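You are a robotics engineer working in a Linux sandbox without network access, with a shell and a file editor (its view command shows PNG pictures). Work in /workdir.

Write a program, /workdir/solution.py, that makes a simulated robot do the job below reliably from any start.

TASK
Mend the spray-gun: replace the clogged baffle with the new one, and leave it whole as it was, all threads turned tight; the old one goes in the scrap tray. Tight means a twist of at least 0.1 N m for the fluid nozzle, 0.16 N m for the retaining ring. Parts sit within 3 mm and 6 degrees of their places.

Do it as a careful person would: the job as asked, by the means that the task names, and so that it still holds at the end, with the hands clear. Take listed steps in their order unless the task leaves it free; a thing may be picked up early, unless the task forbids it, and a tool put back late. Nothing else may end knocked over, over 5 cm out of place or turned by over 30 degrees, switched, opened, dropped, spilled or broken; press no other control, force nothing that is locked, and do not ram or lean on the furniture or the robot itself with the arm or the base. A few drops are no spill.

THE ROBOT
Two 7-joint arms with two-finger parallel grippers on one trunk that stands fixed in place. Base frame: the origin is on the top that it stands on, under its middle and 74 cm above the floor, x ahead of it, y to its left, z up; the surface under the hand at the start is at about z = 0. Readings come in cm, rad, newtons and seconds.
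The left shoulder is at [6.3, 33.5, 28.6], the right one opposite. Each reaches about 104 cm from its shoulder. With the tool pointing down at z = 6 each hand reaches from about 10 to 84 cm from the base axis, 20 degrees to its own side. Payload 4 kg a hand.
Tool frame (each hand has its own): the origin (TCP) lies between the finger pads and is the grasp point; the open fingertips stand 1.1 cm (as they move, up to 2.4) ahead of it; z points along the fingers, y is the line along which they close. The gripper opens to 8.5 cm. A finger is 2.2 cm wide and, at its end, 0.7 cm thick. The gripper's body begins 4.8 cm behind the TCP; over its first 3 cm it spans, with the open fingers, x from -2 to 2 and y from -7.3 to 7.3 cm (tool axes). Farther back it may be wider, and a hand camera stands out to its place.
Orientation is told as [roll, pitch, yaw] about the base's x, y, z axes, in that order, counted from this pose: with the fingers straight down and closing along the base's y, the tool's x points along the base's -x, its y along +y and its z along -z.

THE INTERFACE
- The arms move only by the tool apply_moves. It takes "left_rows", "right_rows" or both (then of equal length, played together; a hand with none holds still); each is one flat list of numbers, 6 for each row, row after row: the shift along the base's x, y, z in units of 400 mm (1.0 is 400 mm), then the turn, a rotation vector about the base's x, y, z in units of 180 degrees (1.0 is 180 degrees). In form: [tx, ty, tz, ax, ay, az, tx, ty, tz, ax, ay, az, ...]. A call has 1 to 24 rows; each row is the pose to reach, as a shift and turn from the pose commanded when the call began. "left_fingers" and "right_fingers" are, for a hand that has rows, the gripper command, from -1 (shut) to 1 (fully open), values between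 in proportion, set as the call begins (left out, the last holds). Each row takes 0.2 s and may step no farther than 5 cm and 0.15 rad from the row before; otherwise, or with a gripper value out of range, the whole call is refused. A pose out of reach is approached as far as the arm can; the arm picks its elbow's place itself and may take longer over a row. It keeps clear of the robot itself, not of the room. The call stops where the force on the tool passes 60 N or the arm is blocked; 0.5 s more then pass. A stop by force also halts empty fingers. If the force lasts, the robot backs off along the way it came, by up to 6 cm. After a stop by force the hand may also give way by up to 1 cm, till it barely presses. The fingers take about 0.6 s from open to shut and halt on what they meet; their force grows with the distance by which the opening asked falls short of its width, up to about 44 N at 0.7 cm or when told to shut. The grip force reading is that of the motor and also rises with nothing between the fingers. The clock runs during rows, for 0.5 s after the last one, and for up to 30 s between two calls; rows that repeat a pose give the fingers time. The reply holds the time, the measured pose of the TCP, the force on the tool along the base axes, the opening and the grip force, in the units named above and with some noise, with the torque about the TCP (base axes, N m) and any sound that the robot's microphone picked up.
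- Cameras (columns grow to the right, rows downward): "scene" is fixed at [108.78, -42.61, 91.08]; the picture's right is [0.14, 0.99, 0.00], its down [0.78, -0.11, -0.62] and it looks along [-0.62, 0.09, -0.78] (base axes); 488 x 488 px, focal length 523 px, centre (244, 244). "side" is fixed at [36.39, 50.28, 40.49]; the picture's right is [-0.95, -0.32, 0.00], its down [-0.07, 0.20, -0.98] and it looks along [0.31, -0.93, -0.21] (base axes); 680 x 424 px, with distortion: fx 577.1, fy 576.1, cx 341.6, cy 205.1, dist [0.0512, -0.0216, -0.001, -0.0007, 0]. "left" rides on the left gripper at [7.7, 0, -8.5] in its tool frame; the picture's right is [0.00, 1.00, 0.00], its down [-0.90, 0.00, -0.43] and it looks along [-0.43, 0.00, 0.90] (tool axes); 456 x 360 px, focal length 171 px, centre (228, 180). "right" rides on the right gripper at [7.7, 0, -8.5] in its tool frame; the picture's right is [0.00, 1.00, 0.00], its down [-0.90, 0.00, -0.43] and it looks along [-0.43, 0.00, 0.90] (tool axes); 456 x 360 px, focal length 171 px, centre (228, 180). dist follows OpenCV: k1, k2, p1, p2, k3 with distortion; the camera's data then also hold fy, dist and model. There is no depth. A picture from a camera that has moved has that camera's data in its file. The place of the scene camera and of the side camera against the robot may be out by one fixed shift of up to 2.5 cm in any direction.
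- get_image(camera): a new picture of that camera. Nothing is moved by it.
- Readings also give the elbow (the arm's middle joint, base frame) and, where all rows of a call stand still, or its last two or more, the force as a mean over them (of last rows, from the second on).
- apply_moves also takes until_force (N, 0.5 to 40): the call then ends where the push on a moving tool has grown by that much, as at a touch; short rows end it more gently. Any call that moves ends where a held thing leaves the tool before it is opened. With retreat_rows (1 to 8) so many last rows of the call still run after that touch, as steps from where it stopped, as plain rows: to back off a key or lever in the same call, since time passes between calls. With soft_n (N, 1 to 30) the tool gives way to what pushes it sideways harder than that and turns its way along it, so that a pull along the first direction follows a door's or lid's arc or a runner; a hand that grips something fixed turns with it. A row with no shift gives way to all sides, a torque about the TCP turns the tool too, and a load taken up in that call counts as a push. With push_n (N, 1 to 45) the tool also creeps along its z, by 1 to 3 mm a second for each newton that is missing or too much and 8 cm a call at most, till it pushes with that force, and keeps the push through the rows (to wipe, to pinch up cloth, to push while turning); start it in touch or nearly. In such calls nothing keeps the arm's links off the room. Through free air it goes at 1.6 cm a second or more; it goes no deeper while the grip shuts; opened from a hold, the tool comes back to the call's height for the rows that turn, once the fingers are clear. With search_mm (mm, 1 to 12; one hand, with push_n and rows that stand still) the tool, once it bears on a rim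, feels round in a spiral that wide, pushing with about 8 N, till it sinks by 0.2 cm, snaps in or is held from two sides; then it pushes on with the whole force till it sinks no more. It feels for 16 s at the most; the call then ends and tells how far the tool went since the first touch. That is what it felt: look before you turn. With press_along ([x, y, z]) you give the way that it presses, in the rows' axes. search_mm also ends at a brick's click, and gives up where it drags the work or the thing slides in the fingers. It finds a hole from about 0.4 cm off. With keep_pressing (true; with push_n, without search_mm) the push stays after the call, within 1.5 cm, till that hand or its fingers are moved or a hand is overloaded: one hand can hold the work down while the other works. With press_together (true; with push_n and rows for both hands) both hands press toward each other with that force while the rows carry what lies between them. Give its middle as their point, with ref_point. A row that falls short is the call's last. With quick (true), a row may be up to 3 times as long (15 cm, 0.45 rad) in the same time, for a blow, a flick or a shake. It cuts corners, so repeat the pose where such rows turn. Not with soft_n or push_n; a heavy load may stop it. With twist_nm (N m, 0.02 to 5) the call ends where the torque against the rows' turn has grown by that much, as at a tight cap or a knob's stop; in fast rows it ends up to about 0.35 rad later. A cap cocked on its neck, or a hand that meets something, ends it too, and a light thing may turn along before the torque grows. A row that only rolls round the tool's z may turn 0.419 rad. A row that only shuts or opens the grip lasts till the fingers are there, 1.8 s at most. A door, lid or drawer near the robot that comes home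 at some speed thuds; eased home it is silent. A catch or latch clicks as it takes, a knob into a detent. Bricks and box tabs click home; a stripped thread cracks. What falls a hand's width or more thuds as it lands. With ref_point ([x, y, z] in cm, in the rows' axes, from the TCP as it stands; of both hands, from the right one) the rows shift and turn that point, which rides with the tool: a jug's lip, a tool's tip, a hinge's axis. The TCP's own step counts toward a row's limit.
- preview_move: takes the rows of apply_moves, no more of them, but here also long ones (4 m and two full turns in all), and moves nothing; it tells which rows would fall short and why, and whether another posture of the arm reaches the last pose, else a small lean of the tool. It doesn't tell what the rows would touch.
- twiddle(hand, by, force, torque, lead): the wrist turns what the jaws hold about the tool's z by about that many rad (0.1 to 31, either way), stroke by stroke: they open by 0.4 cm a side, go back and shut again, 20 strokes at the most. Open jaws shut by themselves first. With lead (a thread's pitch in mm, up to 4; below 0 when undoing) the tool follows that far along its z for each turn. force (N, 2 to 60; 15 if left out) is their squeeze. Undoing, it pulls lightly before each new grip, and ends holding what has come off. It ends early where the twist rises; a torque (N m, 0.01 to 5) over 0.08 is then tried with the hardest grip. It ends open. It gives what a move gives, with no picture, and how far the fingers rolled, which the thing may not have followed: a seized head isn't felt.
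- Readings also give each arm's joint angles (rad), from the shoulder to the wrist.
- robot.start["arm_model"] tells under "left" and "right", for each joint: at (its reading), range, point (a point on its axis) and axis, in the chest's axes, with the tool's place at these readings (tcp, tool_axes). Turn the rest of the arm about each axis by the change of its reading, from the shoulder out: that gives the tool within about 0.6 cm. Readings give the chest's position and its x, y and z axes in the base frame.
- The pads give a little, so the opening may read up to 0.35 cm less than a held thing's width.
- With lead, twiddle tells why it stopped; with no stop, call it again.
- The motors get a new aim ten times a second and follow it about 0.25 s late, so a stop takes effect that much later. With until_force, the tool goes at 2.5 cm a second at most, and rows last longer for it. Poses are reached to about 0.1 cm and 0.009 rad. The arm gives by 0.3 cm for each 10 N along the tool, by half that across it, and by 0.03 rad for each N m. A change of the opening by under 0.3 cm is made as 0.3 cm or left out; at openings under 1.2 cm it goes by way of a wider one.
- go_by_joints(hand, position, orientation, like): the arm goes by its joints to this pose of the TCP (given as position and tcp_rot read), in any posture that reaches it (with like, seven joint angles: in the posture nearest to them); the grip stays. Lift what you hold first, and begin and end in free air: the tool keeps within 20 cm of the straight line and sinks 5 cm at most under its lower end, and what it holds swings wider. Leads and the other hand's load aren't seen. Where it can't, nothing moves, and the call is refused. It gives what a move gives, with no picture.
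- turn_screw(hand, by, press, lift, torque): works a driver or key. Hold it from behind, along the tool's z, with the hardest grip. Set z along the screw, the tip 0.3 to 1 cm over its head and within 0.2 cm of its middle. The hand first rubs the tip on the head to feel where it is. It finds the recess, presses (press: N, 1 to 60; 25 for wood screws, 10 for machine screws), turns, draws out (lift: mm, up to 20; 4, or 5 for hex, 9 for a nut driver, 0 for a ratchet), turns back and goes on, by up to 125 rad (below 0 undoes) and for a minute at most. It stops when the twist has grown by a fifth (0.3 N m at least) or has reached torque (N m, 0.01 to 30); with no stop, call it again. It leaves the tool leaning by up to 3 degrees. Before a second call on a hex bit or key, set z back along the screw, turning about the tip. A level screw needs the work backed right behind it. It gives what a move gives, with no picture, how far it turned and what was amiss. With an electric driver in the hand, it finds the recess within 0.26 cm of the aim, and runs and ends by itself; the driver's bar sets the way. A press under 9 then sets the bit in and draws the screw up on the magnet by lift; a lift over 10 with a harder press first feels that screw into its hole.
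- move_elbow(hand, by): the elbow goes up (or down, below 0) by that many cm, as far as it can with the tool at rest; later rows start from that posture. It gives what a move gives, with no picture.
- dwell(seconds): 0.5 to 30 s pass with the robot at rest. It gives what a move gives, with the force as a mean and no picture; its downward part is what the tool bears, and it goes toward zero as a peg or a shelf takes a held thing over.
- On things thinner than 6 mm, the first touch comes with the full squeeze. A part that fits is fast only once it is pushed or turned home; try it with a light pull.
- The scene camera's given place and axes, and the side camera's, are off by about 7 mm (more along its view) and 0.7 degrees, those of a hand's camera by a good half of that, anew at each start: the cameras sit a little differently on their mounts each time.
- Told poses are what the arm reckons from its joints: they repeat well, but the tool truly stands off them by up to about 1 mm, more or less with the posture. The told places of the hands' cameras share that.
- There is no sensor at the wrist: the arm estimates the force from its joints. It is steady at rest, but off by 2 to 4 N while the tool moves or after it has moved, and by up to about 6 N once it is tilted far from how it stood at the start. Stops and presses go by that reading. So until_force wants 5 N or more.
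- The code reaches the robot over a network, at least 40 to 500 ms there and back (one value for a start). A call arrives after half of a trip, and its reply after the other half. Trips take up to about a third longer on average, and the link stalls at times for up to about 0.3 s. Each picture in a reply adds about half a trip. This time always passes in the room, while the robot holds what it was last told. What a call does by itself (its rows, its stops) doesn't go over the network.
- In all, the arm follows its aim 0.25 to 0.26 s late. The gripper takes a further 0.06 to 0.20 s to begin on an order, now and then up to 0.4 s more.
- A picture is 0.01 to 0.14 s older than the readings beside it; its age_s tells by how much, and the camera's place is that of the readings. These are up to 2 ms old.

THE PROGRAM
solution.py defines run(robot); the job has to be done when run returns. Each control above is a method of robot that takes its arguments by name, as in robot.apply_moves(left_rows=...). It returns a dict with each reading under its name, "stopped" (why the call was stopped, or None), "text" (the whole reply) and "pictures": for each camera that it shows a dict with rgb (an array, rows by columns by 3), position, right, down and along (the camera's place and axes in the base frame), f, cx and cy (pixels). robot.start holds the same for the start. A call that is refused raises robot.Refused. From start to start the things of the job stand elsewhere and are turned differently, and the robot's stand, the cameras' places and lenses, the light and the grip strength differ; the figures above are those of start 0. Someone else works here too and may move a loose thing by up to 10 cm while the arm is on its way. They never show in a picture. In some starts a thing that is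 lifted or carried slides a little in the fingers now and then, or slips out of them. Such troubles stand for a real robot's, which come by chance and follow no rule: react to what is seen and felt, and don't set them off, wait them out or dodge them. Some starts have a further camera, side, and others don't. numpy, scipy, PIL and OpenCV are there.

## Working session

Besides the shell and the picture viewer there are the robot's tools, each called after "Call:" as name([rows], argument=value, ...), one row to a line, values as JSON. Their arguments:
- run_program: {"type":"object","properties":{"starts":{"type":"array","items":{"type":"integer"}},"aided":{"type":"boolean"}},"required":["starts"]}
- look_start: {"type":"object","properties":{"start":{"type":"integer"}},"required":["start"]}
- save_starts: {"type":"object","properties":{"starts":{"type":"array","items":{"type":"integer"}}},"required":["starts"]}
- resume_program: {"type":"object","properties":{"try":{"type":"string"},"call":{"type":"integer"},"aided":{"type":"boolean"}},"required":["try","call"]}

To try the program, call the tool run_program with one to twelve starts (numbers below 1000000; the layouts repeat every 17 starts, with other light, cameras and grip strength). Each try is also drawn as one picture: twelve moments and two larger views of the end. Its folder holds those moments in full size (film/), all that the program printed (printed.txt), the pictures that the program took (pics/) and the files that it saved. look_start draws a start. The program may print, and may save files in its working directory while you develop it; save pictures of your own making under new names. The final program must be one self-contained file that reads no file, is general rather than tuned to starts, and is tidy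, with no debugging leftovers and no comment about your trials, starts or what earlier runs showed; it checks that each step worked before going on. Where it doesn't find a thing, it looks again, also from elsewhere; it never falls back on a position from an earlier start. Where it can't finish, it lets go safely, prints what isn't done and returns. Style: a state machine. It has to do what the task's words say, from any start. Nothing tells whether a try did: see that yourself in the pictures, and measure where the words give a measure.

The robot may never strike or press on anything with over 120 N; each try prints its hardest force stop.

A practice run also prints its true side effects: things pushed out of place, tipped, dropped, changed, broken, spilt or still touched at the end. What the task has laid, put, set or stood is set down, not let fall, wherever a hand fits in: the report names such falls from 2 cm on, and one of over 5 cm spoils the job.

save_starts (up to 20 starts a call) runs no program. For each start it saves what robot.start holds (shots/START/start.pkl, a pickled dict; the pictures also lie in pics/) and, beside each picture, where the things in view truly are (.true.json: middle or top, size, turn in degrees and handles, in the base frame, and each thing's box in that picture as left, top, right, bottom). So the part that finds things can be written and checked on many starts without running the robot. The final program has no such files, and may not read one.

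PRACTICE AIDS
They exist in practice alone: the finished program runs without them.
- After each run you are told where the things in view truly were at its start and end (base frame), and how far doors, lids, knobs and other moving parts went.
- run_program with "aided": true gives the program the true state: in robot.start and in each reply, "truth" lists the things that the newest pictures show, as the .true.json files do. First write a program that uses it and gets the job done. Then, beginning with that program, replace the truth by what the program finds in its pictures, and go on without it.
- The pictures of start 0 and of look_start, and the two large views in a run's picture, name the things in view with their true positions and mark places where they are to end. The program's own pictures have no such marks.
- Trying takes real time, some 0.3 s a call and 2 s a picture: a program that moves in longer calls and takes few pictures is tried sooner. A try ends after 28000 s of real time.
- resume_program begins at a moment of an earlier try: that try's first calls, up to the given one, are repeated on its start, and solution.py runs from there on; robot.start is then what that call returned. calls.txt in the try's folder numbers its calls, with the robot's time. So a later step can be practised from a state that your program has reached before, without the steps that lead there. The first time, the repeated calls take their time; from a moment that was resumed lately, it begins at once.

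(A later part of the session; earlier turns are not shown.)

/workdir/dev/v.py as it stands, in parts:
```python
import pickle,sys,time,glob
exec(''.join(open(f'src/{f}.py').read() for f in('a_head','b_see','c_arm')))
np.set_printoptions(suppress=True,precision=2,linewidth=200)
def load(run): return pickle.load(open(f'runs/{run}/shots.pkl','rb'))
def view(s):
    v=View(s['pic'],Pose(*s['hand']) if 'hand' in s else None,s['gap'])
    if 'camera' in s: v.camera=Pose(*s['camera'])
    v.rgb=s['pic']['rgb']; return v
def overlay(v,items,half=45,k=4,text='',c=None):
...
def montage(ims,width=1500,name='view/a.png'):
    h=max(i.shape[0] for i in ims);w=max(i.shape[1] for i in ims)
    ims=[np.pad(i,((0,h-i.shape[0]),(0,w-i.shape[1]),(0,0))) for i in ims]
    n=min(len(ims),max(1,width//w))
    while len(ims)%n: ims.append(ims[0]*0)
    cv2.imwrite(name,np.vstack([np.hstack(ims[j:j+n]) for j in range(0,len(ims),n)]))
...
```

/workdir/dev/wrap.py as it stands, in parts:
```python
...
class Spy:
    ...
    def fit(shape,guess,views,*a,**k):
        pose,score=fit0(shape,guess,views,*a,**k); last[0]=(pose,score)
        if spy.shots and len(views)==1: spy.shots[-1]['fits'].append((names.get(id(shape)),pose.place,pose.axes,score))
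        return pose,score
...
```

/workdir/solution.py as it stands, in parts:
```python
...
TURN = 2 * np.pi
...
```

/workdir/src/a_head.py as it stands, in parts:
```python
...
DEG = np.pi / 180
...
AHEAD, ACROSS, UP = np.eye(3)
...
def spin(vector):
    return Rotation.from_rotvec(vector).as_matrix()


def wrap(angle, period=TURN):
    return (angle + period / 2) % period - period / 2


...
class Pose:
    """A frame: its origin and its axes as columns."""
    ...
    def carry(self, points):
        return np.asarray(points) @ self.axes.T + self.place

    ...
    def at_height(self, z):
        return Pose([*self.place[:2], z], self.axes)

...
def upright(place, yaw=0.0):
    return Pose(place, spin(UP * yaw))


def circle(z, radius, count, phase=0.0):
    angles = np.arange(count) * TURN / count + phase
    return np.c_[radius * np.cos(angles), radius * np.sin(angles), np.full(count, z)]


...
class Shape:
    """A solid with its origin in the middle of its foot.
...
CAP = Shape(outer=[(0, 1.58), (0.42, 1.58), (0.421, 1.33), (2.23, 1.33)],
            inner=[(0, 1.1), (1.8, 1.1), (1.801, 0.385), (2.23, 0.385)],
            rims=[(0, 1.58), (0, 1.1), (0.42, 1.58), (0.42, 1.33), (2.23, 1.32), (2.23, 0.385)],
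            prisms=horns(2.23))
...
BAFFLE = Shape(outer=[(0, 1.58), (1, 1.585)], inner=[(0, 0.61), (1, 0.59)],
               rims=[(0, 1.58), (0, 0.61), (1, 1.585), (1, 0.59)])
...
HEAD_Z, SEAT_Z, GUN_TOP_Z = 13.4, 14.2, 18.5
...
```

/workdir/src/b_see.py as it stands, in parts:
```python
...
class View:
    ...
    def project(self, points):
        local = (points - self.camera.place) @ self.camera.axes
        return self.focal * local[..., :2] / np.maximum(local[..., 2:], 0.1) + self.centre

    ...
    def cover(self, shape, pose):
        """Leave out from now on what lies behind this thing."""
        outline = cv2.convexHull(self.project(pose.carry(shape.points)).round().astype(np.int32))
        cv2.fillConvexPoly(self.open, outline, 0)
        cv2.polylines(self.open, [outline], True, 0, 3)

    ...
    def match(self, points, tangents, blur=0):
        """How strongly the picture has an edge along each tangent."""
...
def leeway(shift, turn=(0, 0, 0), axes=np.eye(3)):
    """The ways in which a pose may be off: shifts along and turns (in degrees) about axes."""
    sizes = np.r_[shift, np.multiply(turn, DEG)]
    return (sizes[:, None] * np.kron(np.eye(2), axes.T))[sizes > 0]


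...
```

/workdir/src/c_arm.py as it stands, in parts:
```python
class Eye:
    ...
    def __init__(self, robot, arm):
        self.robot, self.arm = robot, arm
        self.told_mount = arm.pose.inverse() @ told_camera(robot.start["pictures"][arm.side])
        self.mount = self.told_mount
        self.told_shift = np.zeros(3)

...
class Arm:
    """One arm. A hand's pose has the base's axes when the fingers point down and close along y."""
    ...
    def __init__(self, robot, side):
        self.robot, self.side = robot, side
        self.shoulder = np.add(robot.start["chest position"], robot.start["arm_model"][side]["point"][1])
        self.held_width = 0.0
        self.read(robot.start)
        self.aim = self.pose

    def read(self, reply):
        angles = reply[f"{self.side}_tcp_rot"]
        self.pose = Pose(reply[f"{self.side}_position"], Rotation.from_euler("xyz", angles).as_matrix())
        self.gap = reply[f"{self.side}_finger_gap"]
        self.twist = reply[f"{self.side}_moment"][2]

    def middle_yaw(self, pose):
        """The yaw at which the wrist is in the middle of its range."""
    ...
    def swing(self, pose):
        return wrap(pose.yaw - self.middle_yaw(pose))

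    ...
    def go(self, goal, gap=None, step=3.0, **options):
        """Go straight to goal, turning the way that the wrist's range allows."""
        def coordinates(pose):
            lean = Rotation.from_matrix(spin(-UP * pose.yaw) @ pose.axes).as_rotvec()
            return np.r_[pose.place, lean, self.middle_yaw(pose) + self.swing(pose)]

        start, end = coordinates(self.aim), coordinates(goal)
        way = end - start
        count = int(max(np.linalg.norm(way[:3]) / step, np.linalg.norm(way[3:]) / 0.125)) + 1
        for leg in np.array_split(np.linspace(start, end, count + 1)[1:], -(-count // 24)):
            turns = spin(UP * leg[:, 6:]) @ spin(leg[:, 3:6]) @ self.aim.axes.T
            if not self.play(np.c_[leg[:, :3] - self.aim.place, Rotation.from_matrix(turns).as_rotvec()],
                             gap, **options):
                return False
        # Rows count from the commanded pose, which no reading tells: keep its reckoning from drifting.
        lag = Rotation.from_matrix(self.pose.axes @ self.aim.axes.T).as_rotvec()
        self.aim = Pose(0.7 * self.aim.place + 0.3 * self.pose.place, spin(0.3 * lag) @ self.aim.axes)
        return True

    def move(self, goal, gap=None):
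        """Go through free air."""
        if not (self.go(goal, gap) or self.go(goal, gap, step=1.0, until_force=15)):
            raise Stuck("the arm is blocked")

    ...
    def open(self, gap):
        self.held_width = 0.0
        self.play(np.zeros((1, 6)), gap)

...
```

```bash
cd /workdir && cat > dev/tw.py <<'E'
import sys,re,glob
for f in sorted(glob.glob(f'runs/{sys.argv[1]}_*/log.txt')):
    txt=open(f).read()
    for blk in re.split(r'^== ',txt,flags=re.M):
        if not blk.startswith('TIGHTEN'): continue
        out=[]
        for m in re.finditer(r'^\d+ \[(\S*)\].*\] (-?\d+) p=.*Mz=(\S+) gap=(\S+) (.*)\n(?:      MOVED.*\n)*(?:      H .* yaw (-?\d+) (\S+) at)?',blk,flags=re.M):
            if 'roll' in m[1] and abs(int(m[2]))<6: out.append(f"{m[3]}"+(f"@{float(m[7]):.0f}" if m[7] else ''))
            elif 'roll' in m[1]: out=[f"[{m[2]}{'!' if 'stop' in m[5] else ''} {m[3]}]"]
        print(f[9:-8],blk.split('\n')[0][8:14],' '.join(out[:1]+out[1:][-14:]),len(out))
E
python dev/tw.py 010
```

```text
start0 fluid  [60 -0.11] -0.01@152 -0.04@149 -0.09@145 -0.03@142 0.01@139 -0.01@135 -0.08@132 0.03@128 0.0@125 0.2@122 0.19@119 0.26@116 0.28@113 0.47@110 17
start0 retain [60 -0.07] -0.09@127 0.01@124 0.15@120 0.13@117 0.14@113 0.24@110 0.13@107 0.26@103 0.62@100 10
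start1 fluid  [60 0.03] -0.03@157 -0.09@153 -0.11@150 -0.05@146 0.08@143 -0.03@139 0.07@136 0.0@132 -0.05@129 0.12@126 0.04@123 0.15@119 0.29@116 0.35@113 16
start1 retain [60 -0.19] -0.06@125 -0.17@122 0.1@118 0.1@114 0.23@111 0.24@108 0.26@104 0.2@101 0.55@98 10
start11 fluid  [60 -0.1] 0.13@137 0.09@133 -0.03@130 0.07@126 0.09@123 0.14@120 0.01@116 0.23@113 0.17@110 0.21@107 0.13@104 0.28@101 0.39@98 0.6@95 22
start11 retain [60 0.02] 0.06@121 0.01@118 0.11@115 0.16@111 0.19@108 0.16@104 0.34@101 0.3@98 0.33@94 0.93@92 11
start12 fluid  [60 0.08] 0.03@142 0.14@139 0.06@136 -0.15@132 -0.02@129 0.02@125 0.0@122 0.11@119 0.11@115 0.39@113 0.32@110 0.46@106 0.27@104 0.5@101 21
start12 retain [60 0.13] 0.1@173 0.22@170 0.0@166 0.12@163 -0.03@159 0.21@156 0.24@153 0.35@149 0.36@146 0.19@142 0.32@139 0.74@139 13
start6 fluid  [60 0.0] 0.05@145 0.1@142 0.12@138 0.03@134 -0.07@131 -0.02@128 -0.02@124 0.03@121 0.13@117 0.17@114 0.18@111 0.29@107 0.36@104 0.45@101 19
start7 fluid  [60 -0.02] 0.02@144 -0.01@141 0.03@137 0.06@134 0.15@131 0.22@127 0.22@124 0.24@120 0.19@117 0.22@113 0.23@110 0.27@107 0.25@104 0.38@101 20
start9 fluid  [60 -0.05] 0.0@161 0.02@157 0.02@154 0.09@151 0.07@147 0.08@144 0.11@140 0.16@137 0.16@134 0.16@130 0.22@127 0.13@124 0.3@121 0.43@118 15
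```

```bash
cd /workdir && grep -B2 "MOVED new baffle" runs/010_start{0,1,6,7,9,11,12,14}/log.txt | grep -B2 "1.7\] .* -> .*1.7\]" | cut -c10-190 | head -12; python - <<'E'
import pickle,numpy as np
s=pickle.load(open('shots/3/start.pkl','rb'))
m=s['arm_model']['right']
for k,v in m.items(): print(k,np.round(v,2).tolist())
p=np.array(m['point']); print(np.linalg.norm(p[3]-p[1]),np.linalg.norm(p[5]-p[3]),np.linalg.norm(m['tcp']-p[5]))
E
cat src/a_head.py src/b_see.py src/c_arm.py > solution.py; cat >> solution.py <<'E'
def run(robot):
    import time
    arm=Arm(robot,'right'); l=Arm(robot,'left'); l.move(Pose([36,24,38]))
    arm.move(upright([54,-37,23.5],225*DEG))
    first=0
    for place in ([45,-19,4],[65,-35,4]):
      for lean in (-42,56):
        out=[]
        for yaw in range(30,331,30):
            goal=Pose(place,spin(UP*yaw*DEG)@spin(ACROSS*lean*DEG))
            rows=[]
            for s in np.linspace(0,1,9)[1:]:
                ax=spin(UP*(225+(yaw-225)*s)*DEG)@spin(ACROSS*lean*DEG*s)
                rows.append(np.r_[(goal.at_height(23.5).place-arm.aim.place)*s/40,Rotation.from_matrix(ax@arm.aim.axes.T).as_rotvec()/np.pi])
            rows.append(np.r_[(goal.place-arm.aim.place)/40,rows[-1][3:]])
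            t=time.time()
            r=robot.preview_move(right_rows=np.ravel(rows).tolist())
            if first==0: print({k:v for k,v in r.items() if k not in('pictures','truth')},time.time()-t); first=1
            w=goal.carry(32*UP)-arm.shoulder
            print(place,lean,yaw,round(np.linalg.norm(w)),r['text'][:330 if first<3 else 110].replace('\n',' '),file=open('pv.txt','a'))
            first+='short' in r['text']
E
```

```text
start0/log.txt-117 [grip/travel/move] t=279.9 d=[-3.56 18.85 -0.  ] -30 p=[66.76, -32.76, 23.51] e=[  -0.2    0.  -134.9] F=[-2.5, -0.7, -1.5] Mz=0.08 gap=4.76 q7=0.562
start0/log.txt-118 [grip/travel/move] t=281.9 d=[  0.02  -0.01 -15.25] -0 p=[66.82, -32.77, 8.21] e=[  -0.3    0.1 -134.8] F=[-1.4, -1.0, -1.7] Mz=-0.02 gap=4.76 q7=0.49
start0/log.txt:      MOVED new baffle [66.9, -32.8, 1.7] -32.0 -> [63.8, -30.1, 1.7] -33.0 tilt 0
start0/log.txt-119 pic 24 right
start0/log.txt:      MOVED new baffle [63.8, -30.1, 1.7] -33.0 -> [61.4, -28.1, 1.7] -35.0 tilt 0

start1/log.txt-118 [grip/travel/move] t=256.0 d=[ 7.8  12.2  -0.02] -0 p=[71.5, -38.51, 23.41] e=[   0.1   -0.2 -135.5] F=[0.5, -0.1, -1.4] Mz=0.0 gap=4.77 q7=0.707
start1/log.txt-119 [grip/travel/move] t=257.9 d=[ -0.02  -0.01 -15.22] 0 p=[71.46, -38.58, 8.36] e=[   0.2   -0.1 -135.5] F=[-0.1, 0.7, -0.8] Mz=-0.03 gap=4.77 q7=0.616
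start1/log.txt:      MOVED new baffle [71.4, -38.4, 1.7] 161.0 -> [68.5, -40.7, 1.7] 157.0 tilt 0
start1/log.txt-120 pic 24 right
start1/log.txt:      MOVED new baffle [68.5, -40.7, 1.7] 157.0 -> [66.8, -42.0, 1.7] 157.0 tilt 0

at [1.37, -0.33, 0.92, 1.53, 0.26, 1.81, 2.73]
range [[-3.05, 3.05], [-2.2, 2.2], [-3.05, 3.05], [0.03, 2.53], [-3.05, 3.05], [-2.04, 2.04], [-3.05, 3.05]]
point [[6.0, -33.0, -12.83], [6.53, -33.11, 0.0], [5.78, -39.82, 19.94], [4.12, -45.85, 40.04], [22.43, -37.21, 45.03], [31.87, -33.08, 47.49], [31.84, -33.08, 30.74]]
axis [[0.0, 0.0, 1.0], [-0.98, 0.2, 0.0], [0.07, 0.31, -0.95], [-0.44, 0.86, 0.25], [-0.89, -0.39, -0.23], [-0.4, 0.92, -0.0], [0.0, 0.0, 1.0]]Traceback (most recent call last):
  File "<stdin>", line 4, in <module>
    return _wrapfunc(a, 'round', decimals=decimals, out=out)
    return _wrapit(obj, method, *args, **kwds)
    result = getattr(arr, method)(*args, **kwds)
numpy._core._exceptions._UFuncOutputCastingError: Cannot cast ufunc 'multiply' output from dtype('float64') to dtype('bool') with casting rule 'same_kind'
```

Call:
run_program(starts=[3], aided=true)

```text
start 3: the program crashed; ended at 6 s after 3 calls; force stops 0; side effects: none; picture: runs/011_start3/film.png
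truly, at the start (base frame, cm): new baffle middle [72.6, -37.0, 1.7], turned -102.0 degrees; air cap middle [54.1, -37.1, 16.8], turned 135.0 degrees; retaining ring middle [54.1, -37.1, 14.7], turned 135.0 degrees; gun scrap top [72.4, -53.1, 1.6], turned 67.0 degrees; leaflet middle [32.8, -53.9, 13.3], turned 136.0 degrees
truly, at the end (base frame, cm): new baffle middle [72.6, -37.0, 1.7], turned -102.0 degrees; air cap middle [54.1, -37.1, 16.8], turned 135.0 degrees; retaining ring middle [54.1, -37.1, 14.7], turned 135.0 degrees; gun scrap top [72.4, -53.1, 1.6], turned 67.0 degrees; leaflet middle [32.8, -53.9, 13.3], turned 136.0 degrees; clamped spray gun middle [51.2, -34.2, 7.7], turned 135.0 degrees; spray gun work board middle [55.5, -33.6, 1.3], turned 135.0 degrees
Traceback (most recent call last):
  File "solution.py", line 517, in run
    arm.move(upright([54,-37,23.5],225*DEG))
    ~~~~~~~~^^^^^^^^^^^^^^^^^^^^^^^^^^^^^^^^
  File "solution.py", line 468, in move
    if not (self.go(goal, gap) or self.go(goal, gap, step=1.0, until_force=15)):
            ~~~~~~~^^^^^^^^^^^
  File "solution.py", line 458, in go
    if not self.play(np.c_[leg[:, :3] - self.aim.place, Rotation.from_matrix(turns).as_rotvec()],
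           ~~~~~~~~~^^^^^^^^^^^^^^^^^^^^^^^^^^^^^^^^^^^^^^^^^^^^^^^^^^^^^^^^^^^^^^^^^^^^^^^^^^^^^
  File "solution.py", line 436, in play
    reply = self.robot.apply_moves(**options)
Refused: row 1 steps farther than a row can; nothing moved
```

```bash
cd /workdir && python - <<'E'
import pickle,numpy as np,glob
np.set_printoptions(suppress=True,precision=2,linewidth=200)
for n in range(17):
    s=pickle.load(open(f'shots/{n}/start.pkl','rb'))
    m=s['arm_model']['right'];p=np.array(m['point']); sh=p[1]+s['chest position']; d=np.array(s['right_position'])-sh
    print(n,np.array(s['right_joint angles']),'az',round(np.degrees(np.arctan2(d[1],d[0]))),np.array(s['right_position']).round(),'elb',np.array(s['right_elbow']).round(),sh.round(1),'L',s['left_joint angles'][6])
print(np.linalg.norm(p[3]-p[1]),np.linalg.norm(p[5]-p[3]),np.linalg.norm(m['tcp']-p[5]),[(k,v) for k,v in m.items() if k not in('at','range','point','axis')])
E
for s in 0 1 7 9 11 12 14 3; do grep -h "survey/move" runs/010_start$s/log.txt | head -8| sed 's/.*e=\[.* \([-0-9.]*\) *\] F.*q7=\([-0-9.]*\).*/\1:\2/' | tr '\n' ' '; echo; done
```

```text
0 [-1.37 -0.26 -0.92  1.49 -0.21  1.81 -2.72] az -2 [ 31. -34.  45.] elb [  3. -22.  69.] [  5.4 -33.1  28.6] L 2.354
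1 [-0.01  0.1   0.59  1.55 -0.05  1.51 -2.54] az -29 [ 37. -51.  38.] elb [ 10. -34.  70.] [  6.  -33.5  28.6] L 2.311
2 [-0.    0.1   0.59  1.41 -0.06  1.65 -2.55] az -29 [ 37. -50.  42.] elb [ 11. -34.  70.] [  6.  -33.5  28.6] L 2.454
3 [ 1.36 -0.33  0.92  1.53  0.27  1.81  2.73] az 0 [ 32. -33.  45.] elb [  4. -46.  69.] [  6.5 -33.1  28.6] L 2.183
4 [-0.35  0.07  0.29  1.47 -0.02  1.61 -2.51] az -34 [ 34. -53.  41.] elb [  9. -34.  71.] [  5.8 -33.5  28.6] L 2.248
5 [ 0.11  0.18  0.75  1.31 -0.12  1.7  -2.53] az -26 [ 40. -50.  43.] elb [ 14. -33.  70.] [  6.1 -33.5  28.6] L 2.391
6 [ 0.09  0.14  0.64  1.54 -0.08  1.49 -2.59] az -25 [ 39. -49.  37.] elb [ 12. -33.  70.] [  6.1 -33.6  28.6] L 2.384
7 [-0.93 -0.09 -0.41  1.54 -0.04  1.68 -2.64] az -24 [ 31. -45.  43.] elb [  3. -30.  70.] [  5.6 -33.3  28.6] L 2.337
8 [-0.69 -0.07 -0.23  1.45 -0.02  1.76 -2.68] az -23 [ 31. -44.  46.] elb [  3. -32.  70.] [  5.7 -33.4  28.6] L 2.265
9 [-0.21 -0.01  0.04  1.51  0.    1.64 -2.9 ] az -13 [ 36. -40.  42.] elb [  6. -33.  71.] [  5.9 -33.5  28.6] L 2.37
10 [ 0.08  0.13  0.63  1.54 -0.08  1.49 -2.59] az -25 [ 39. -49.  37.] elb [ 12. -33.  70.] [  6.  -33.6  28.6] L 2.337
11 [-0.38 -0.04 -0.02  1.41  0.    1.78 -2.78] az -19 [ 33. -43.  46.] elb [  4. -33.  71.] [  5.8 -33.5  28.6] L 2.295
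12 [-0.04  0.04  0.55  1.36 -0.02  1.75 -2.56] az -30 [ 35. -50.  45.] elb [  8. -34.  71.] [  6.  -33.6  28.6] L 2.243
13 [-0.13  0.09  0.46  1.6  -0.04  1.47 -2.54] az -30 [ 36. -51.  36.] elb [ 10. -34.  70.] [  5.9 -33.5  28.6] L 2.36
14 [ 0.22  0.09  0.6   1.42 -0.05  1.65 -2.76] az -17 [ 39. -44.  42.] elb [ 10. -33.  70.] [  6.1 -33.5  28.6] L 2.381
15 [-0.11  0.04  0.31  1.56 -0.01  1.55 -2.72] az -22 [ 37. -46.  39.] elb [  8. -34.  71.] [  6.  -33.5  28.6] L 2.332
16 [-1.36 -0.27 -0.84  1.46 -0.21  1.86 -2.66] az -4 [ 30. -35.  47.] elb [  3. -22.  69.] [  5.4 -33.1  28.6] L 2.272
42.07902446587848 31.439087136874697 30.95010500789941 [('slides', [False, False, False, False, False, False, False]), ('tcp', [29.89, -34.87, 18.33]), ('tool_axes', [[-1.0, -0.0011, 0.0003], [-0.0011, 1.0, 0.0023], [-0.0003, 0.0023, -1.0]])]
42.3:-2.723 135.2:-1.283 -139.3:0.073 -50.6:1.477 -139.8:0.042 129.6:-1.333 :-2.686 40.8:-2.726 
42.1:-2.222 134.9:-0.707 -139.1:0.698 -49.3:2.07 -139.4:0.691 130.9:-0.712 41.1:-2.105 40.8:-2.089 
38.5:-2.58 129.6:-1.178 -139.5:0.195 -49.6:1.506 -139.9:0.08 129.9:-1.281 :-2.628 40.5:-2.658 
41.7:-2.372 135.1:-0.843 -139.1:0.527 -49.1:1.824 -139.4:0.482 130.7:-0.902 41.2:-2.302 40.9:-2.292 
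38.4:-2.389 129.4:-0.96 -139.6:0.456 -49.2:1.737 -139.6:0.389 130.9:-0.967 40.5:-2.375 40.6:-2.37 
37.3:-2.222 128.9:-0.757 -139.8:0.695 -48.8:2.061 -139.5:0.682 130.6:-0.719 40.5:-2.119 40.7:-2.093 
:-2.18 :-2.178 72.8:-1.798 -142.7:0.754 -52.7:2.152 -143.1:0.75 127.1:-0.639 :-2.037 
:3.061 :3.06 :3.061 :3.061 :3.063 :3.063 :3.061 :3.058 
```

```bash
cd /workdir && python - <<'E'
s=open('src/c_arm.py').read()
s=s.replace('''        self.twist = reply[f"{self.side}_moment"][2]
''','''        self.twist = reply[f"{self.side}_moment"][2]
        self.wrist = reply[f"{self.side}_joint angles"][6]
''')
s=s.replace('''        start, end = coordinates(self.aim), coordinates(goal)
''','''        start, end = coordinates(self.aim), coordinates(goal)
        start[6] += TURN * round((self.wrist - self.swing(self.aim)) / TURN)
''')
open('src/c_arm.py','w').write(s)
t=open('solution.py').read(); t=t[t.index('def run(robot)'):]
t=t.replace("    first=0\n","""    first=0
    print(arm.wrist,arm.swing(arm.pose))
    r=robot.move_elbow(hand='right',by=15); arm.read(r); print(r['right_joint angles'],r['right_elbow'],arm.swing(arm.pose),r['right_position'],r['stopped'],r['time_s'],[l[:200] for l in r['text'].split('\\n') if not l.startswith(('left','right','chest','truth'))])
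    try:
        r=robot.move_elbow(hand='right',by=15); print(r['right_joint angles'],r['right_elbow'],r['time_s'])
    except Exception as e: print('refused',e)
""")
open('solution.py','w').write(''.join(open(f'src/{f}.py').read() for f in('a_head','b_see','c_arm'))+t)
E
```

```text
(no output)
```

Call:
run_program(starts=[3], aided=true)

```text
start 3: the program crashed; ended at 4 s after 2 calls; force stops 0; side effects: none; picture: runs/012_start3/film.png
truly, at the start (base frame, cm): new baffle middle [72.6, -37.0, 1.7], turned -102.0 degrees; air cap middle [54.1, -37.1, 16.8], turned 135.0 degrees; retaining ring middle [54.1, -37.1, 14.7], turned 135.0 degrees; gun scrap top [72.4, -53.1, 1.6], turned 67.0 degrees; leaflet middle [32.8, -53.9, 13.3], turned 136.0 degrees
truly, at the end (base frame, cm): new baffle middle [72.6, -37.0, 1.7], turned -102.0 degrees; air cap middle [54.1, -37.1, 16.8], turned 135.0 degrees; retaining ring middle [54.1, -37.1, 14.7], turned 135.0 degrees; gun scrap top [72.4, -53.1, 1.6], turned 67.0 degrees; leaflet middle [32.8, -53.9, 13.3], turned 136.0 degrees
Traceback (most recent call last):
  File "solution.py", line 518, in run
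    arm=Arm(robot,'right'); l=Arm(robot,'left'); l.move(Pose([36,24,38]))
                                                 ~~~~~~^^^^^^^^^^^^^^^^^^
  File "solution.py", line 470, in move
    if not (self.go(goal, gap) or self.go(goal, gap, step=1.0, until_force=15)):
            ~~~~~~~^^^^^^^^^^^
  File "solution.py", line 460, in go
    if not self.play(np.c_[leg[:, :3] - self.aim.place, Rotation.from_matrix(turns).as_rotvec()],
           ~~~~~~~~~^^^^^^^^^^^^^^^^^^^^^^^^^^^^^^^^^^^^^^^^^^^^^^^^^^^^^^^^^^^^^^^^^^^^^^^^^^^^^
  File "solution.py", line 437, in play
    reply = self.robot.apply_moves(**options)
Refused: row 1 steps farther than a row can; nothing moved
```

```bash
cd /workdir && cat runs/012_start3/pv.txt
```

```text
cat: runs/012_start3/pv.txt: No such file or directory
```

```bash
cd /workdir && python - <<'E'
import pickle,numpy as np,glob
s=pickle.load(open(f'shots/3/start.pkl','rb'))
m=s['arm_model']['left']
for k in ('at','range','point','axis','tcp'): print(k,np.round(m[k],2).tolist())
E
```

```text
at [0.85, 0.49, -0.14, 0.94, 0.06, 1.71, 2.18]
range [[-3.05, 3.05], [-2.2, 2.2], [-3.05, 3.05], [0.03, 2.53], [-3.05, 3.05], [-2.04, 2.04], [-3.05, 3.05]]
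point [[6.0, 33.0, -12.83], [6.4, 33.36, 0.0], [13.47, 26.31, 18.53], [19.53, 18.47, 37.11], [30.87, 1.24, 40.14], [36.88, -7.35, 41.67], [36.87, -7.36, 24.92]]
axis [[0.0, 0.0, -1.0], [0.75, 0.66, 0.0], [0.31, -0.36, 0.88], [0.82, 0.57, -0.06], [0.57, -0.81, 0.14], [0.82, 0.58, 0.0], [0.0, -0.0, -1.0]]
tcp [36.88, -7.37, 10.72]
```

```bash
cd /workdir && python - <<'E'
s=open('src/c_arm.py').read()
s=s.replace('''        self.shoulder = np.add(robot.start["chest position"], robot.start["arm_model"][side]["point"][1])
''','''        model = robot.start["arm_model"][side]
        shoulder, elbow, wrist = np.array(model["point"])[[1, 3, 5]]
        self.shoulder = shoulder + robot.start["chest position"]
        self.span = np.linalg.norm(elbow - shoulder) + np.linalg.norm(wrist - elbow)
        self.hand_length = np.linalg.norm(wrist - model["tcp"])
        self.wrist_sense = np.sign((wrist - model["tcp"]) @ model["axis"][6])
''')
s=s.replace('''self.wrist = reply[f"{self.side}_joint angles"][6]''','''self.wrist = self.wrist_sense * reply[f"{self.side}_joint angles"][6]''')
open('src/c_arm.py','w').write(s)
t=open('solution.py').read(); t=t[t.index('def run(robot)'):]
open('solution.py','w').write(''.join(open(f'src/{f}.py').read() for f in('a_head','b_see','c_arm'))+t)
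E
```

```text
(no output)
```

Call:
run_program(starts=[3], aided=true)

```text
start 3: the program ran to its end; ended at 19 s after 48 calls; force stops 0; side effects: none; picture: runs/013_start3/film.png
truly, at the start (base frame, cm): new baffle middle [72.6, -37.0, 1.7], turned -102.0 degrees; air cap middle [54.1, -37.1, 16.8], turned 135.0 degrees; retaining ring middle [54.1, -37.1, 14.7], turned 135.0 degrees; gun scrap top [72.4, -53.1, 1.6], turned 67.0 degrees; leaflet middle [32.8, -53.9, 13.3], turned 136.0 degrees
truly, at the end (base frame, cm): new baffle middle [72.6, -37.0, 1.7], turned -102.0 degrees; air cap middle [54.1, -37.1, 16.8], turned 135.0 degrees; fluid nozzle middle [54.1, -37.1, 15.4], turned 135.0 degrees; retaining ring middle [54.1, -37.1, 14.7], turned 135.0 degrees; gun scrap top [72.4, -53.1, 1.6], turned 67.0 degrees; clamped spray gun middle [51.2, -34.2, 7.7], turned 135.0 degrees; spray gun work board middle [55.5, -33.6, 1.3], turned 135.0 degrees; leaflet middle [32.8, -53.9, 13.3], turned 136.0 degrees; scrap tray middle [72.4, -53.1, 2.5], turned 67.0 degrees
1.559 0.8669760647649003
[0.155, 0.476, 0.374, 1.496, -0.178, 1.203, 1.023] [25.4, -30.5, 65.89] 0.862865209203612 [53.95, -37.03, 23.48] None 10.5 ['time_s: 10.5']
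[0.157, 0.478, 0.374, 1.496, -0.178, 1.203, 1.025] [25.39, -30.5, 65.8] 11.5
{'stopped': None, 'text': 'right hand would fall short: row 9 (row 9: joint 4, 7 at its end (1 is at the shoulder); short by 12.1 cm and 0.0 rad; no clear posture reaches the last pose from here; it does with the tool turned by [-0.209, 0.087, -0.122] rad about the base axes)', 'right hand would fall short': 'row 9 (row 9: joint 4, 7 at its end (1 is at the shoulder); short by 12.1 cm and 0.0 rad; no clear posture reaches the last pose from here; it does with the tool turned by [-0.209, 0.087, -0.122] rad about the base axes)'} 1.8380906581878662
```

```bash
cd /workdir && cat runs/013_start3/pv.txt
```

```text
[45, -19, 4] -42 30 20 right hand would fall short: row 9 (row 9: joint 4, 7 at its end (1 is at the shoulder); short by 12.1 cm and 0.0 rad; no clear posture reaches the last pose from here; it does with the tool turned by [-0.209, 0.087, -0.122] rad about the base axes)
[45, -19, 4] -42 60 28 every row is in reach
[45, -19, 4] -42 90 39 every row is in reach
[45, -19, 4] -42 120 49 every row is in reach
[45, -19, 4] -42 150 57 every row is in reach
[45, -19, 4] -42 180 62 every row is in reach
[45, -19, 4] -42 210 62 every row is in reach
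[45, -19, 4] -42 240 59 every row is in reach
[45, -19, 4] -42 270 52 every row is in reach
[45, -19, 4] -42 300 43 every row is in reach
[45, -19, 4] -42 330 32 every row is in reach
[45, -19, 4] 56 30 68 right hand would fall short: row 8, 9 (row 8: joint 6 at its end (1 is at the shoulder); short by 0.4 cm and 0.942 rad; another posture of the arm reaches the last pose)
[45, -19, 4] 56 60 64 every row is in reach
[45, -19, 4] 56 90 56 every row is in reach
[45, -19, 4] 56 120 45 every row is in reach
[45, -19, 4] 56 150 32 every row is in reach
[45, -19, 4] 56 180 20 right hand would fall short: row 8, 9 (row 8: joint 4 at its end (1 is at the shoulder); short by 0.6 cm and 0
[45, -19, 4] 56 210 17 right hand would fall short: row 8, 9 (row 8: joint 4 at its end (1 is at the shoulder); short by 1.7 cm and 0
[45, -19, 4] 56 240 28 every row is in reach
[45, -19, 4] 56 270 41 every row is in reach
[45, -19, 4] 56 300 53 every row is in reach
[45, -19, 4] 56 330 62 every row is in reach
[65, -35, 4] -42 30 42 every row is in reach
[65, -35, 4] -42 60 52 every row is in reach
[65, -35, 4] -42 90 63 every row is in reach
[65, -35, 4] -42 120 72 right hand would fall short: row 6, 7, 8, 9 (row 6: joint 6 at its end (1 is at the shoulder); short by 1.5 cm
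[65, -35, 4] -42 150 78 right hand would fall short: row 5, 6, 7, 8, 9 (row 5: joint 6 at its end (1 is at the shoulder); short by 0.4
[65, -35, 4] -42 180 80 right hand would fall short: row 6, 7, 8, 9 (row 6: joint 6 at its end (1 is at the shoulder); short by 1.5 cm
[65, -35, 4] -42 210 78 right hand would fall short: row 6, 7, 8, 9 (row 6: joint 6 at its end (1 is at the shoulder); short by 0.6 cm
[65, -35, 4] -42 240 71 every row is in reach
[65, -35, 4] -42 270 62 every row is in reach
[65, -35, 4] -42 300 51 every row is in reach
[65, -35, 4] -42 330 41 every row is in reach
[65, -35, 4] 56 30 83 right hand would fall short: row 7, 8, 9 (row 7: joint 6 at its end (1 is at the shoulder); short by 0.4 cm an
[65, -35, 4] 56 60 75 right hand would fall short: row 8, 9 (row 8: joint 6 at its end (1 is at the shoulder); short by 0.6 cm and 0
[65, -35, 4] 56 90 64 every row is in reach
[65, -35, 4] 56 120 50 every row is in reach
[65, -35, 4] 56 150 38 every row is in reach
[65, -35, 4] 56 180 33 every row is in reach
[65, -35, 4] 56 210 39 every row is in reach
[65, -35, 4] 56 240 52 every row is in reach
[65, -35, 4] 56 270 65 every row is in reach
[65, -35, 4] 56 300 76 right hand would fall short: row 8, 9 (row 8: joint 6 at its end (1 is at the shoulder); short by 1.3 cm and 0
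[65, -35, 4] 56 330 83 right hand would fall short: row 7, 8, 9 (row 7: joint 6 at its end (1 is at the shoulder); short by 1.6 cm an
```

```bash
cd /workdir && cat > dev/q4.py <<'E'
exec(open('dev/v.py').read().split("if __name__")[0])
CORE=Shape(outer=[(0,1.58),(1,1.585),(1.001,.5),(2,.5),(2.001,.63),(3,.13),(3.27,.13)],rims=[(0,1.58),(1,1.585),(2,.63),(3.27,.13)],prisms=[(circle(1.05,.985,6,30*DEG),circle(2,.985,6,30*DEG))])
ims=[]
for n in (0,1,9,11,12):
    S=load(f'010_start{n}'); s=[s for s in S if s['tag']=='MOUNT air cap'][0]
    v=view(s); f=[f for f in s['fits'] if f[0]=='CAP'][0]; v.cover(CAP,Pose(f[1],f[2]))
    t=s['truth']['fluid nozzle']; c=np.array(t['centre'])
    b=[f for f in s['fits'] if f[0]=='BAFFLE'][0]
    out=[]
    for d in ((0,0),(.2,.2),(-.2,-.2)):
        p,sc=fit(CORE,upright(c+[*d,0],(t['yaw']+90)*DEG).at_height(SEAT_Z),[v],leeway((.3,.3,0),(0,0,20)))
        out.append(((p.place-c)[:2].round(2).tolist(),round(float(sc),2),round(wrap(p.yaw/DEG-t['yaw'],60))))
    print(n,(b[1]-c)[:2],round(b[3],2),out)
    ims+=[overlay(v,[],35,4.2,f'{n}',v.project(c)),overlay(v,[(BAFFLE,Pose(b[1],b[2]))],35,4.2,'',v.project(c)),overlay(v,[(CORE,p)],35,4.2,'',v.project(c))]
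montage(ims[0::3]+ims[1::3]+ims[2::3])
E
python dev/q4.py
```

```text
0 [-0.16  0.01] 1.62 [([-0.14, 0.01], 1.31, 0), ([-0.14, 0.0], 1.31, 0), ([-0.14, 0.01], 1.31, 0)]
1 [0.05 0.18] 1.26 [([0.0, 0.06], 1.05, -2), ([0.0, 0.06], 1.05, -3), ([0.0, 0.06], 1.05, -2)]
9 [0.25 0.25] 1.73 [([-0.01, -0.03], 1.4, 1), ([-0.01, -0.02], 1.4, 1), ([-0.01, -0.03], 1.4, 1)]
11 [-0.03 -0.05] 1.27 [([0.01, -0.02], 0.97, -2), ([0.01, -0.03], 0.97, -2), ([0.01, -0.03], 0.97, -2)]
12 [ 0.13 -0.02] 1.35 [([0.08, 0.0], 0.92, -6), ([0.08, -0.03], 0.94, -2), ([0.04, -0.03], 0.95, 8)]
```

View /workdir/view/a.png

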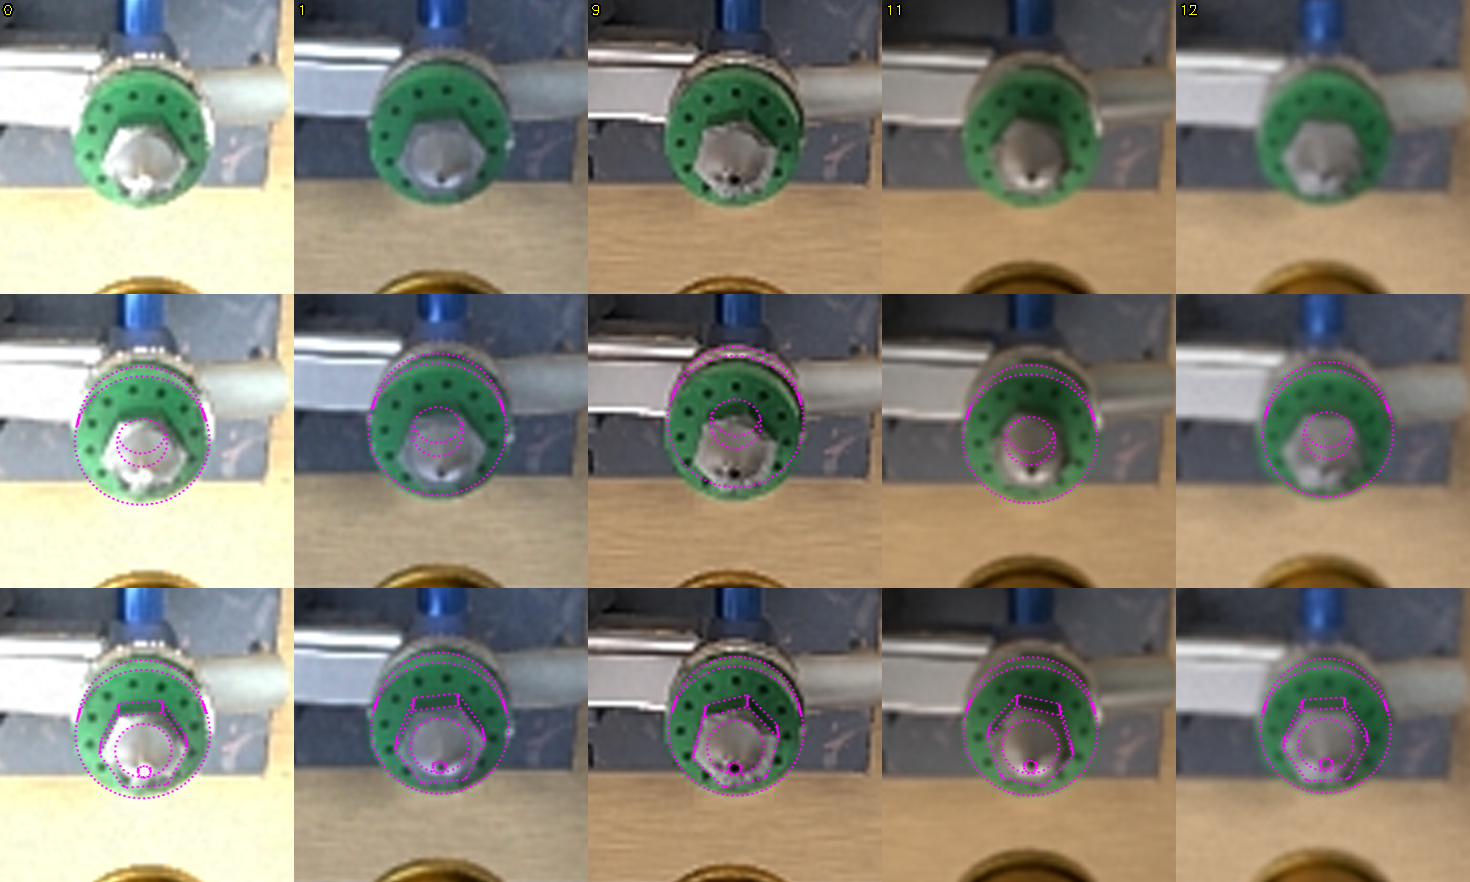

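```bash
cd /workdir && cat > dev/se.py <<'E'
import sys,re,glob,collections,numpy as np
D=collections.defaultdict(list)
for f in sorted(sum((glob.glob(f'runs/{a}_*/log.txt') for a in sys.argv[1:]),[])):
    st=''
    for l in open(f):
        if l.startswith('=='): st=l.split()[1]
        m=re.match(r"\s+SIGHT (.*) (True|False) score (\S+) \[(.*?)\] yaw (\S+) tilt (\S+) tint \[(.*?)\] true \[(.*?)\]",l)
        if m:
            p=np.array(m[4].split(),float); t=np.array(m[8].split(','),float); e=np.linalg.norm((p-t)[:2])
            if e<1.5: D[m[1],st,'gun' if p[2]>10 else 'low'].append((e,float(m[3]),f[5:-8],np.array(m[7].split(),float),m[2]))
            elif m[2]=='True': print('FALSE POS',f,l[:100])
np.set_printoptions(suppress=True,precision=2,linewidth=200)
for k,v in sorted(D.items()):
    e=np.array([x[0] for x in v]); T=np.array([x[3] for x in v])
    print(f'{k[0][:12]:12} {k[1][:5]:5} {k[2]} n={len(v)} miss {sum(x[4]=="False" for x in v)} err med {np.median(e):.2f} max {e.max():.2f} {v[e.argmax()][2]} score min {min(x[1] for x in v):.2f} tint min',T.min(0))
E
python dev/se.py 010; grep -h "SIGHT gun's seat" runs/010*/log.txt | cut -c1-70
```

```text
air cap      GRIP  gun n=18 miss 0 err med 0.08 max 0.25 010_start7 score min 1.12 tint min [-0.63  0.   -0.    0.44  0.01]
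air cap      GRIP  low n=14 miss 0 err med 0.05 max 0.24 010_start7 score min 1.03 tint min [-0.44  0.04 -0.01  0.43  0.22]
air cap      MOUNT gun n=9 miss 0 err med 0.07 max 0.12 010_start0 score min 1.03 tint min [-0.76 -0.06  0.06  0.64  0.11]
air cap      PARK  low n=7 miss 0 err med 0.06 max 0.27 010_start7 score min 1.22 tint min [-0.44  0.05  0.    0.61  0.21]
clogged baff GRIP  gun n=14 miss 0 err med 0.08 max 0.21 010_start7 score min 1.18 tint min [-0.09 -0.13  0.21 -0.13  0.32]
clogged baff SCRAP low n=7 miss 0 err med 0.07 max 0.30 010_start7 score min 1.06 tint min [ 0.4   0.54 -0.57 -0.11 -0.02]
fluid nozzle GRIP  gun n=14 miss 0 err med 0.08 max 0.11 010_start1 score min 0.59 tint min [ 0.19  0.03 -0.03 -0.09  0.21]
fluid nozzle GRIP  low n=14 miss 0 err med 0.09 max 0.24 010_start7 score min 1.05 tint min [ 0.39  0.11 -0.09 -0.24  0.18]
fluid nozzle MOUNT gun n=7 miss 0 err med 0.07 max 0.25 010_start7 score min 1.41 tint min [-0.01 -0.02  0.08  0.    0.  ]
fluid nozzle REST  low n=7 miss 0 err med 0.13 max 0.25 010_start7 score min 1.52 tint min [ 0.4   0.12 -0.03 -0.01  0.28]
fluid nozzle TIGHT gun n=14 miss 0 err med 0.06 max 0.25 010_start7 score min 1.23 tint min [-0.   -0.02  0.06 -0.09  0.01]
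new baffle   GRIP  gun n=14 miss 0 err med 0.09 max 0.14 010_start0 score min 1.43 tint min [ 0.18  0.47 -0.91  0.03  0.26]
new baffle   GRIP  low n=14 miss 0 err med 0.06 max 0.29 010_start7 score min 1.29 tint min [ 0.48  0.64 -0.87 -0.04  0.27]
new baffle   MOUNT gun n=26 miss 0 err med 0.09 max 0.43 010_start9 score min 1.26 tint min [ 0.16  0.48 -0.95  0.12  0.1 ]
retaining ri GRIP  gun n=16 miss 0 err med 0.05 max 0.14 010_start0 score min 1.12 tint min [ 0.75  0.18 -0.07 -0.02  0.93]
retaining ri GRIP  low n=8 miss 0 err med 0.05 max 0.07 010_start0 score min 1.63 tint min [ 0.86  0.48 -0.32 -0.51  0.79]
retaining ri MOUNT gun n=4 miss 0 err med 0.06 max 0.13 010_start0 score min 1.03 tint min [ 0.45  0.23 -0.08 -0.05  0.61]
retaining ri PARK  low n=8 miss 0 err med 0.07 max 0.30 010_start7 score min 1.56 tint min [ 1.    0.48 -0.34 -0.54  0.79]
retaining ri TIGHT gun n=8 miss 0 err med 0.09 max 0.13 010_start0 score min 1.02 tint min [ 0.45  0.23 -0.09 -0.04  0.6 ]
scrap tray   SCRAP low n=14 miss 0 err med 0.10 max 0.30 010_start7 score min 1.28 tint min [-0.42 -0.89  0.81 -0.1   0.37]
   SIGHT gun's seat True score 1.72 [ 54.03 -37.    14.2 ] yaw 135.1 t
   SIGHT gun's seat True score 1.77 [ 54.04 -37.03  14.2 ] yaw 135.1 t
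   SIGHT gun's seat True score 1.81 [ 54.02 -37.04  14.2 ] yaw 135.1 t
   SIGHT gun's seat True score 1.84 [ 54.01 -37.01  14.2 ] yaw 135.1 t
   SIGHT gun's seat True score 1.75 [ 54.04 -37.03  14.2 ] yaw 135.1 t
   SIGHT gun's seat True score 1.71 [ 54.13 -37.06  14.2 ] yaw 134.7 t
   SIGHT gun's seat True score 1.62 [ 54.11 -37.05  14.2 ] yaw 134.7 t
   SIGHT gun's seat True score 1.60 [ 54.13 -37.06  14.2 ] yaw 135.1 t
   SIGHT gun's seat True score 1.27 [ 54.11 -37.1   14.2 ] yaw 135.2 t
   SIGHT gun's seat True score 1.85 [ 54.55 -36.75  14.2 ] yaw 135.3 t
   SIGHT gun's seat True score 1.70 [ 54.13 -37.27  14.2 ] yaw 134.3 t
   SIGHT gun's seat True score 1.74 [ 54.09 -37.14  14.2 ] yaw 135.1 t
   SIGHT gun's seat True score 1.79 [ 54.1  -37.09  14.2 ] yaw 135.1 t
   SIGHT gun's seat True score 1.83 [ 54.05 -37.15  14.2 ] yaw 135.1 t
```

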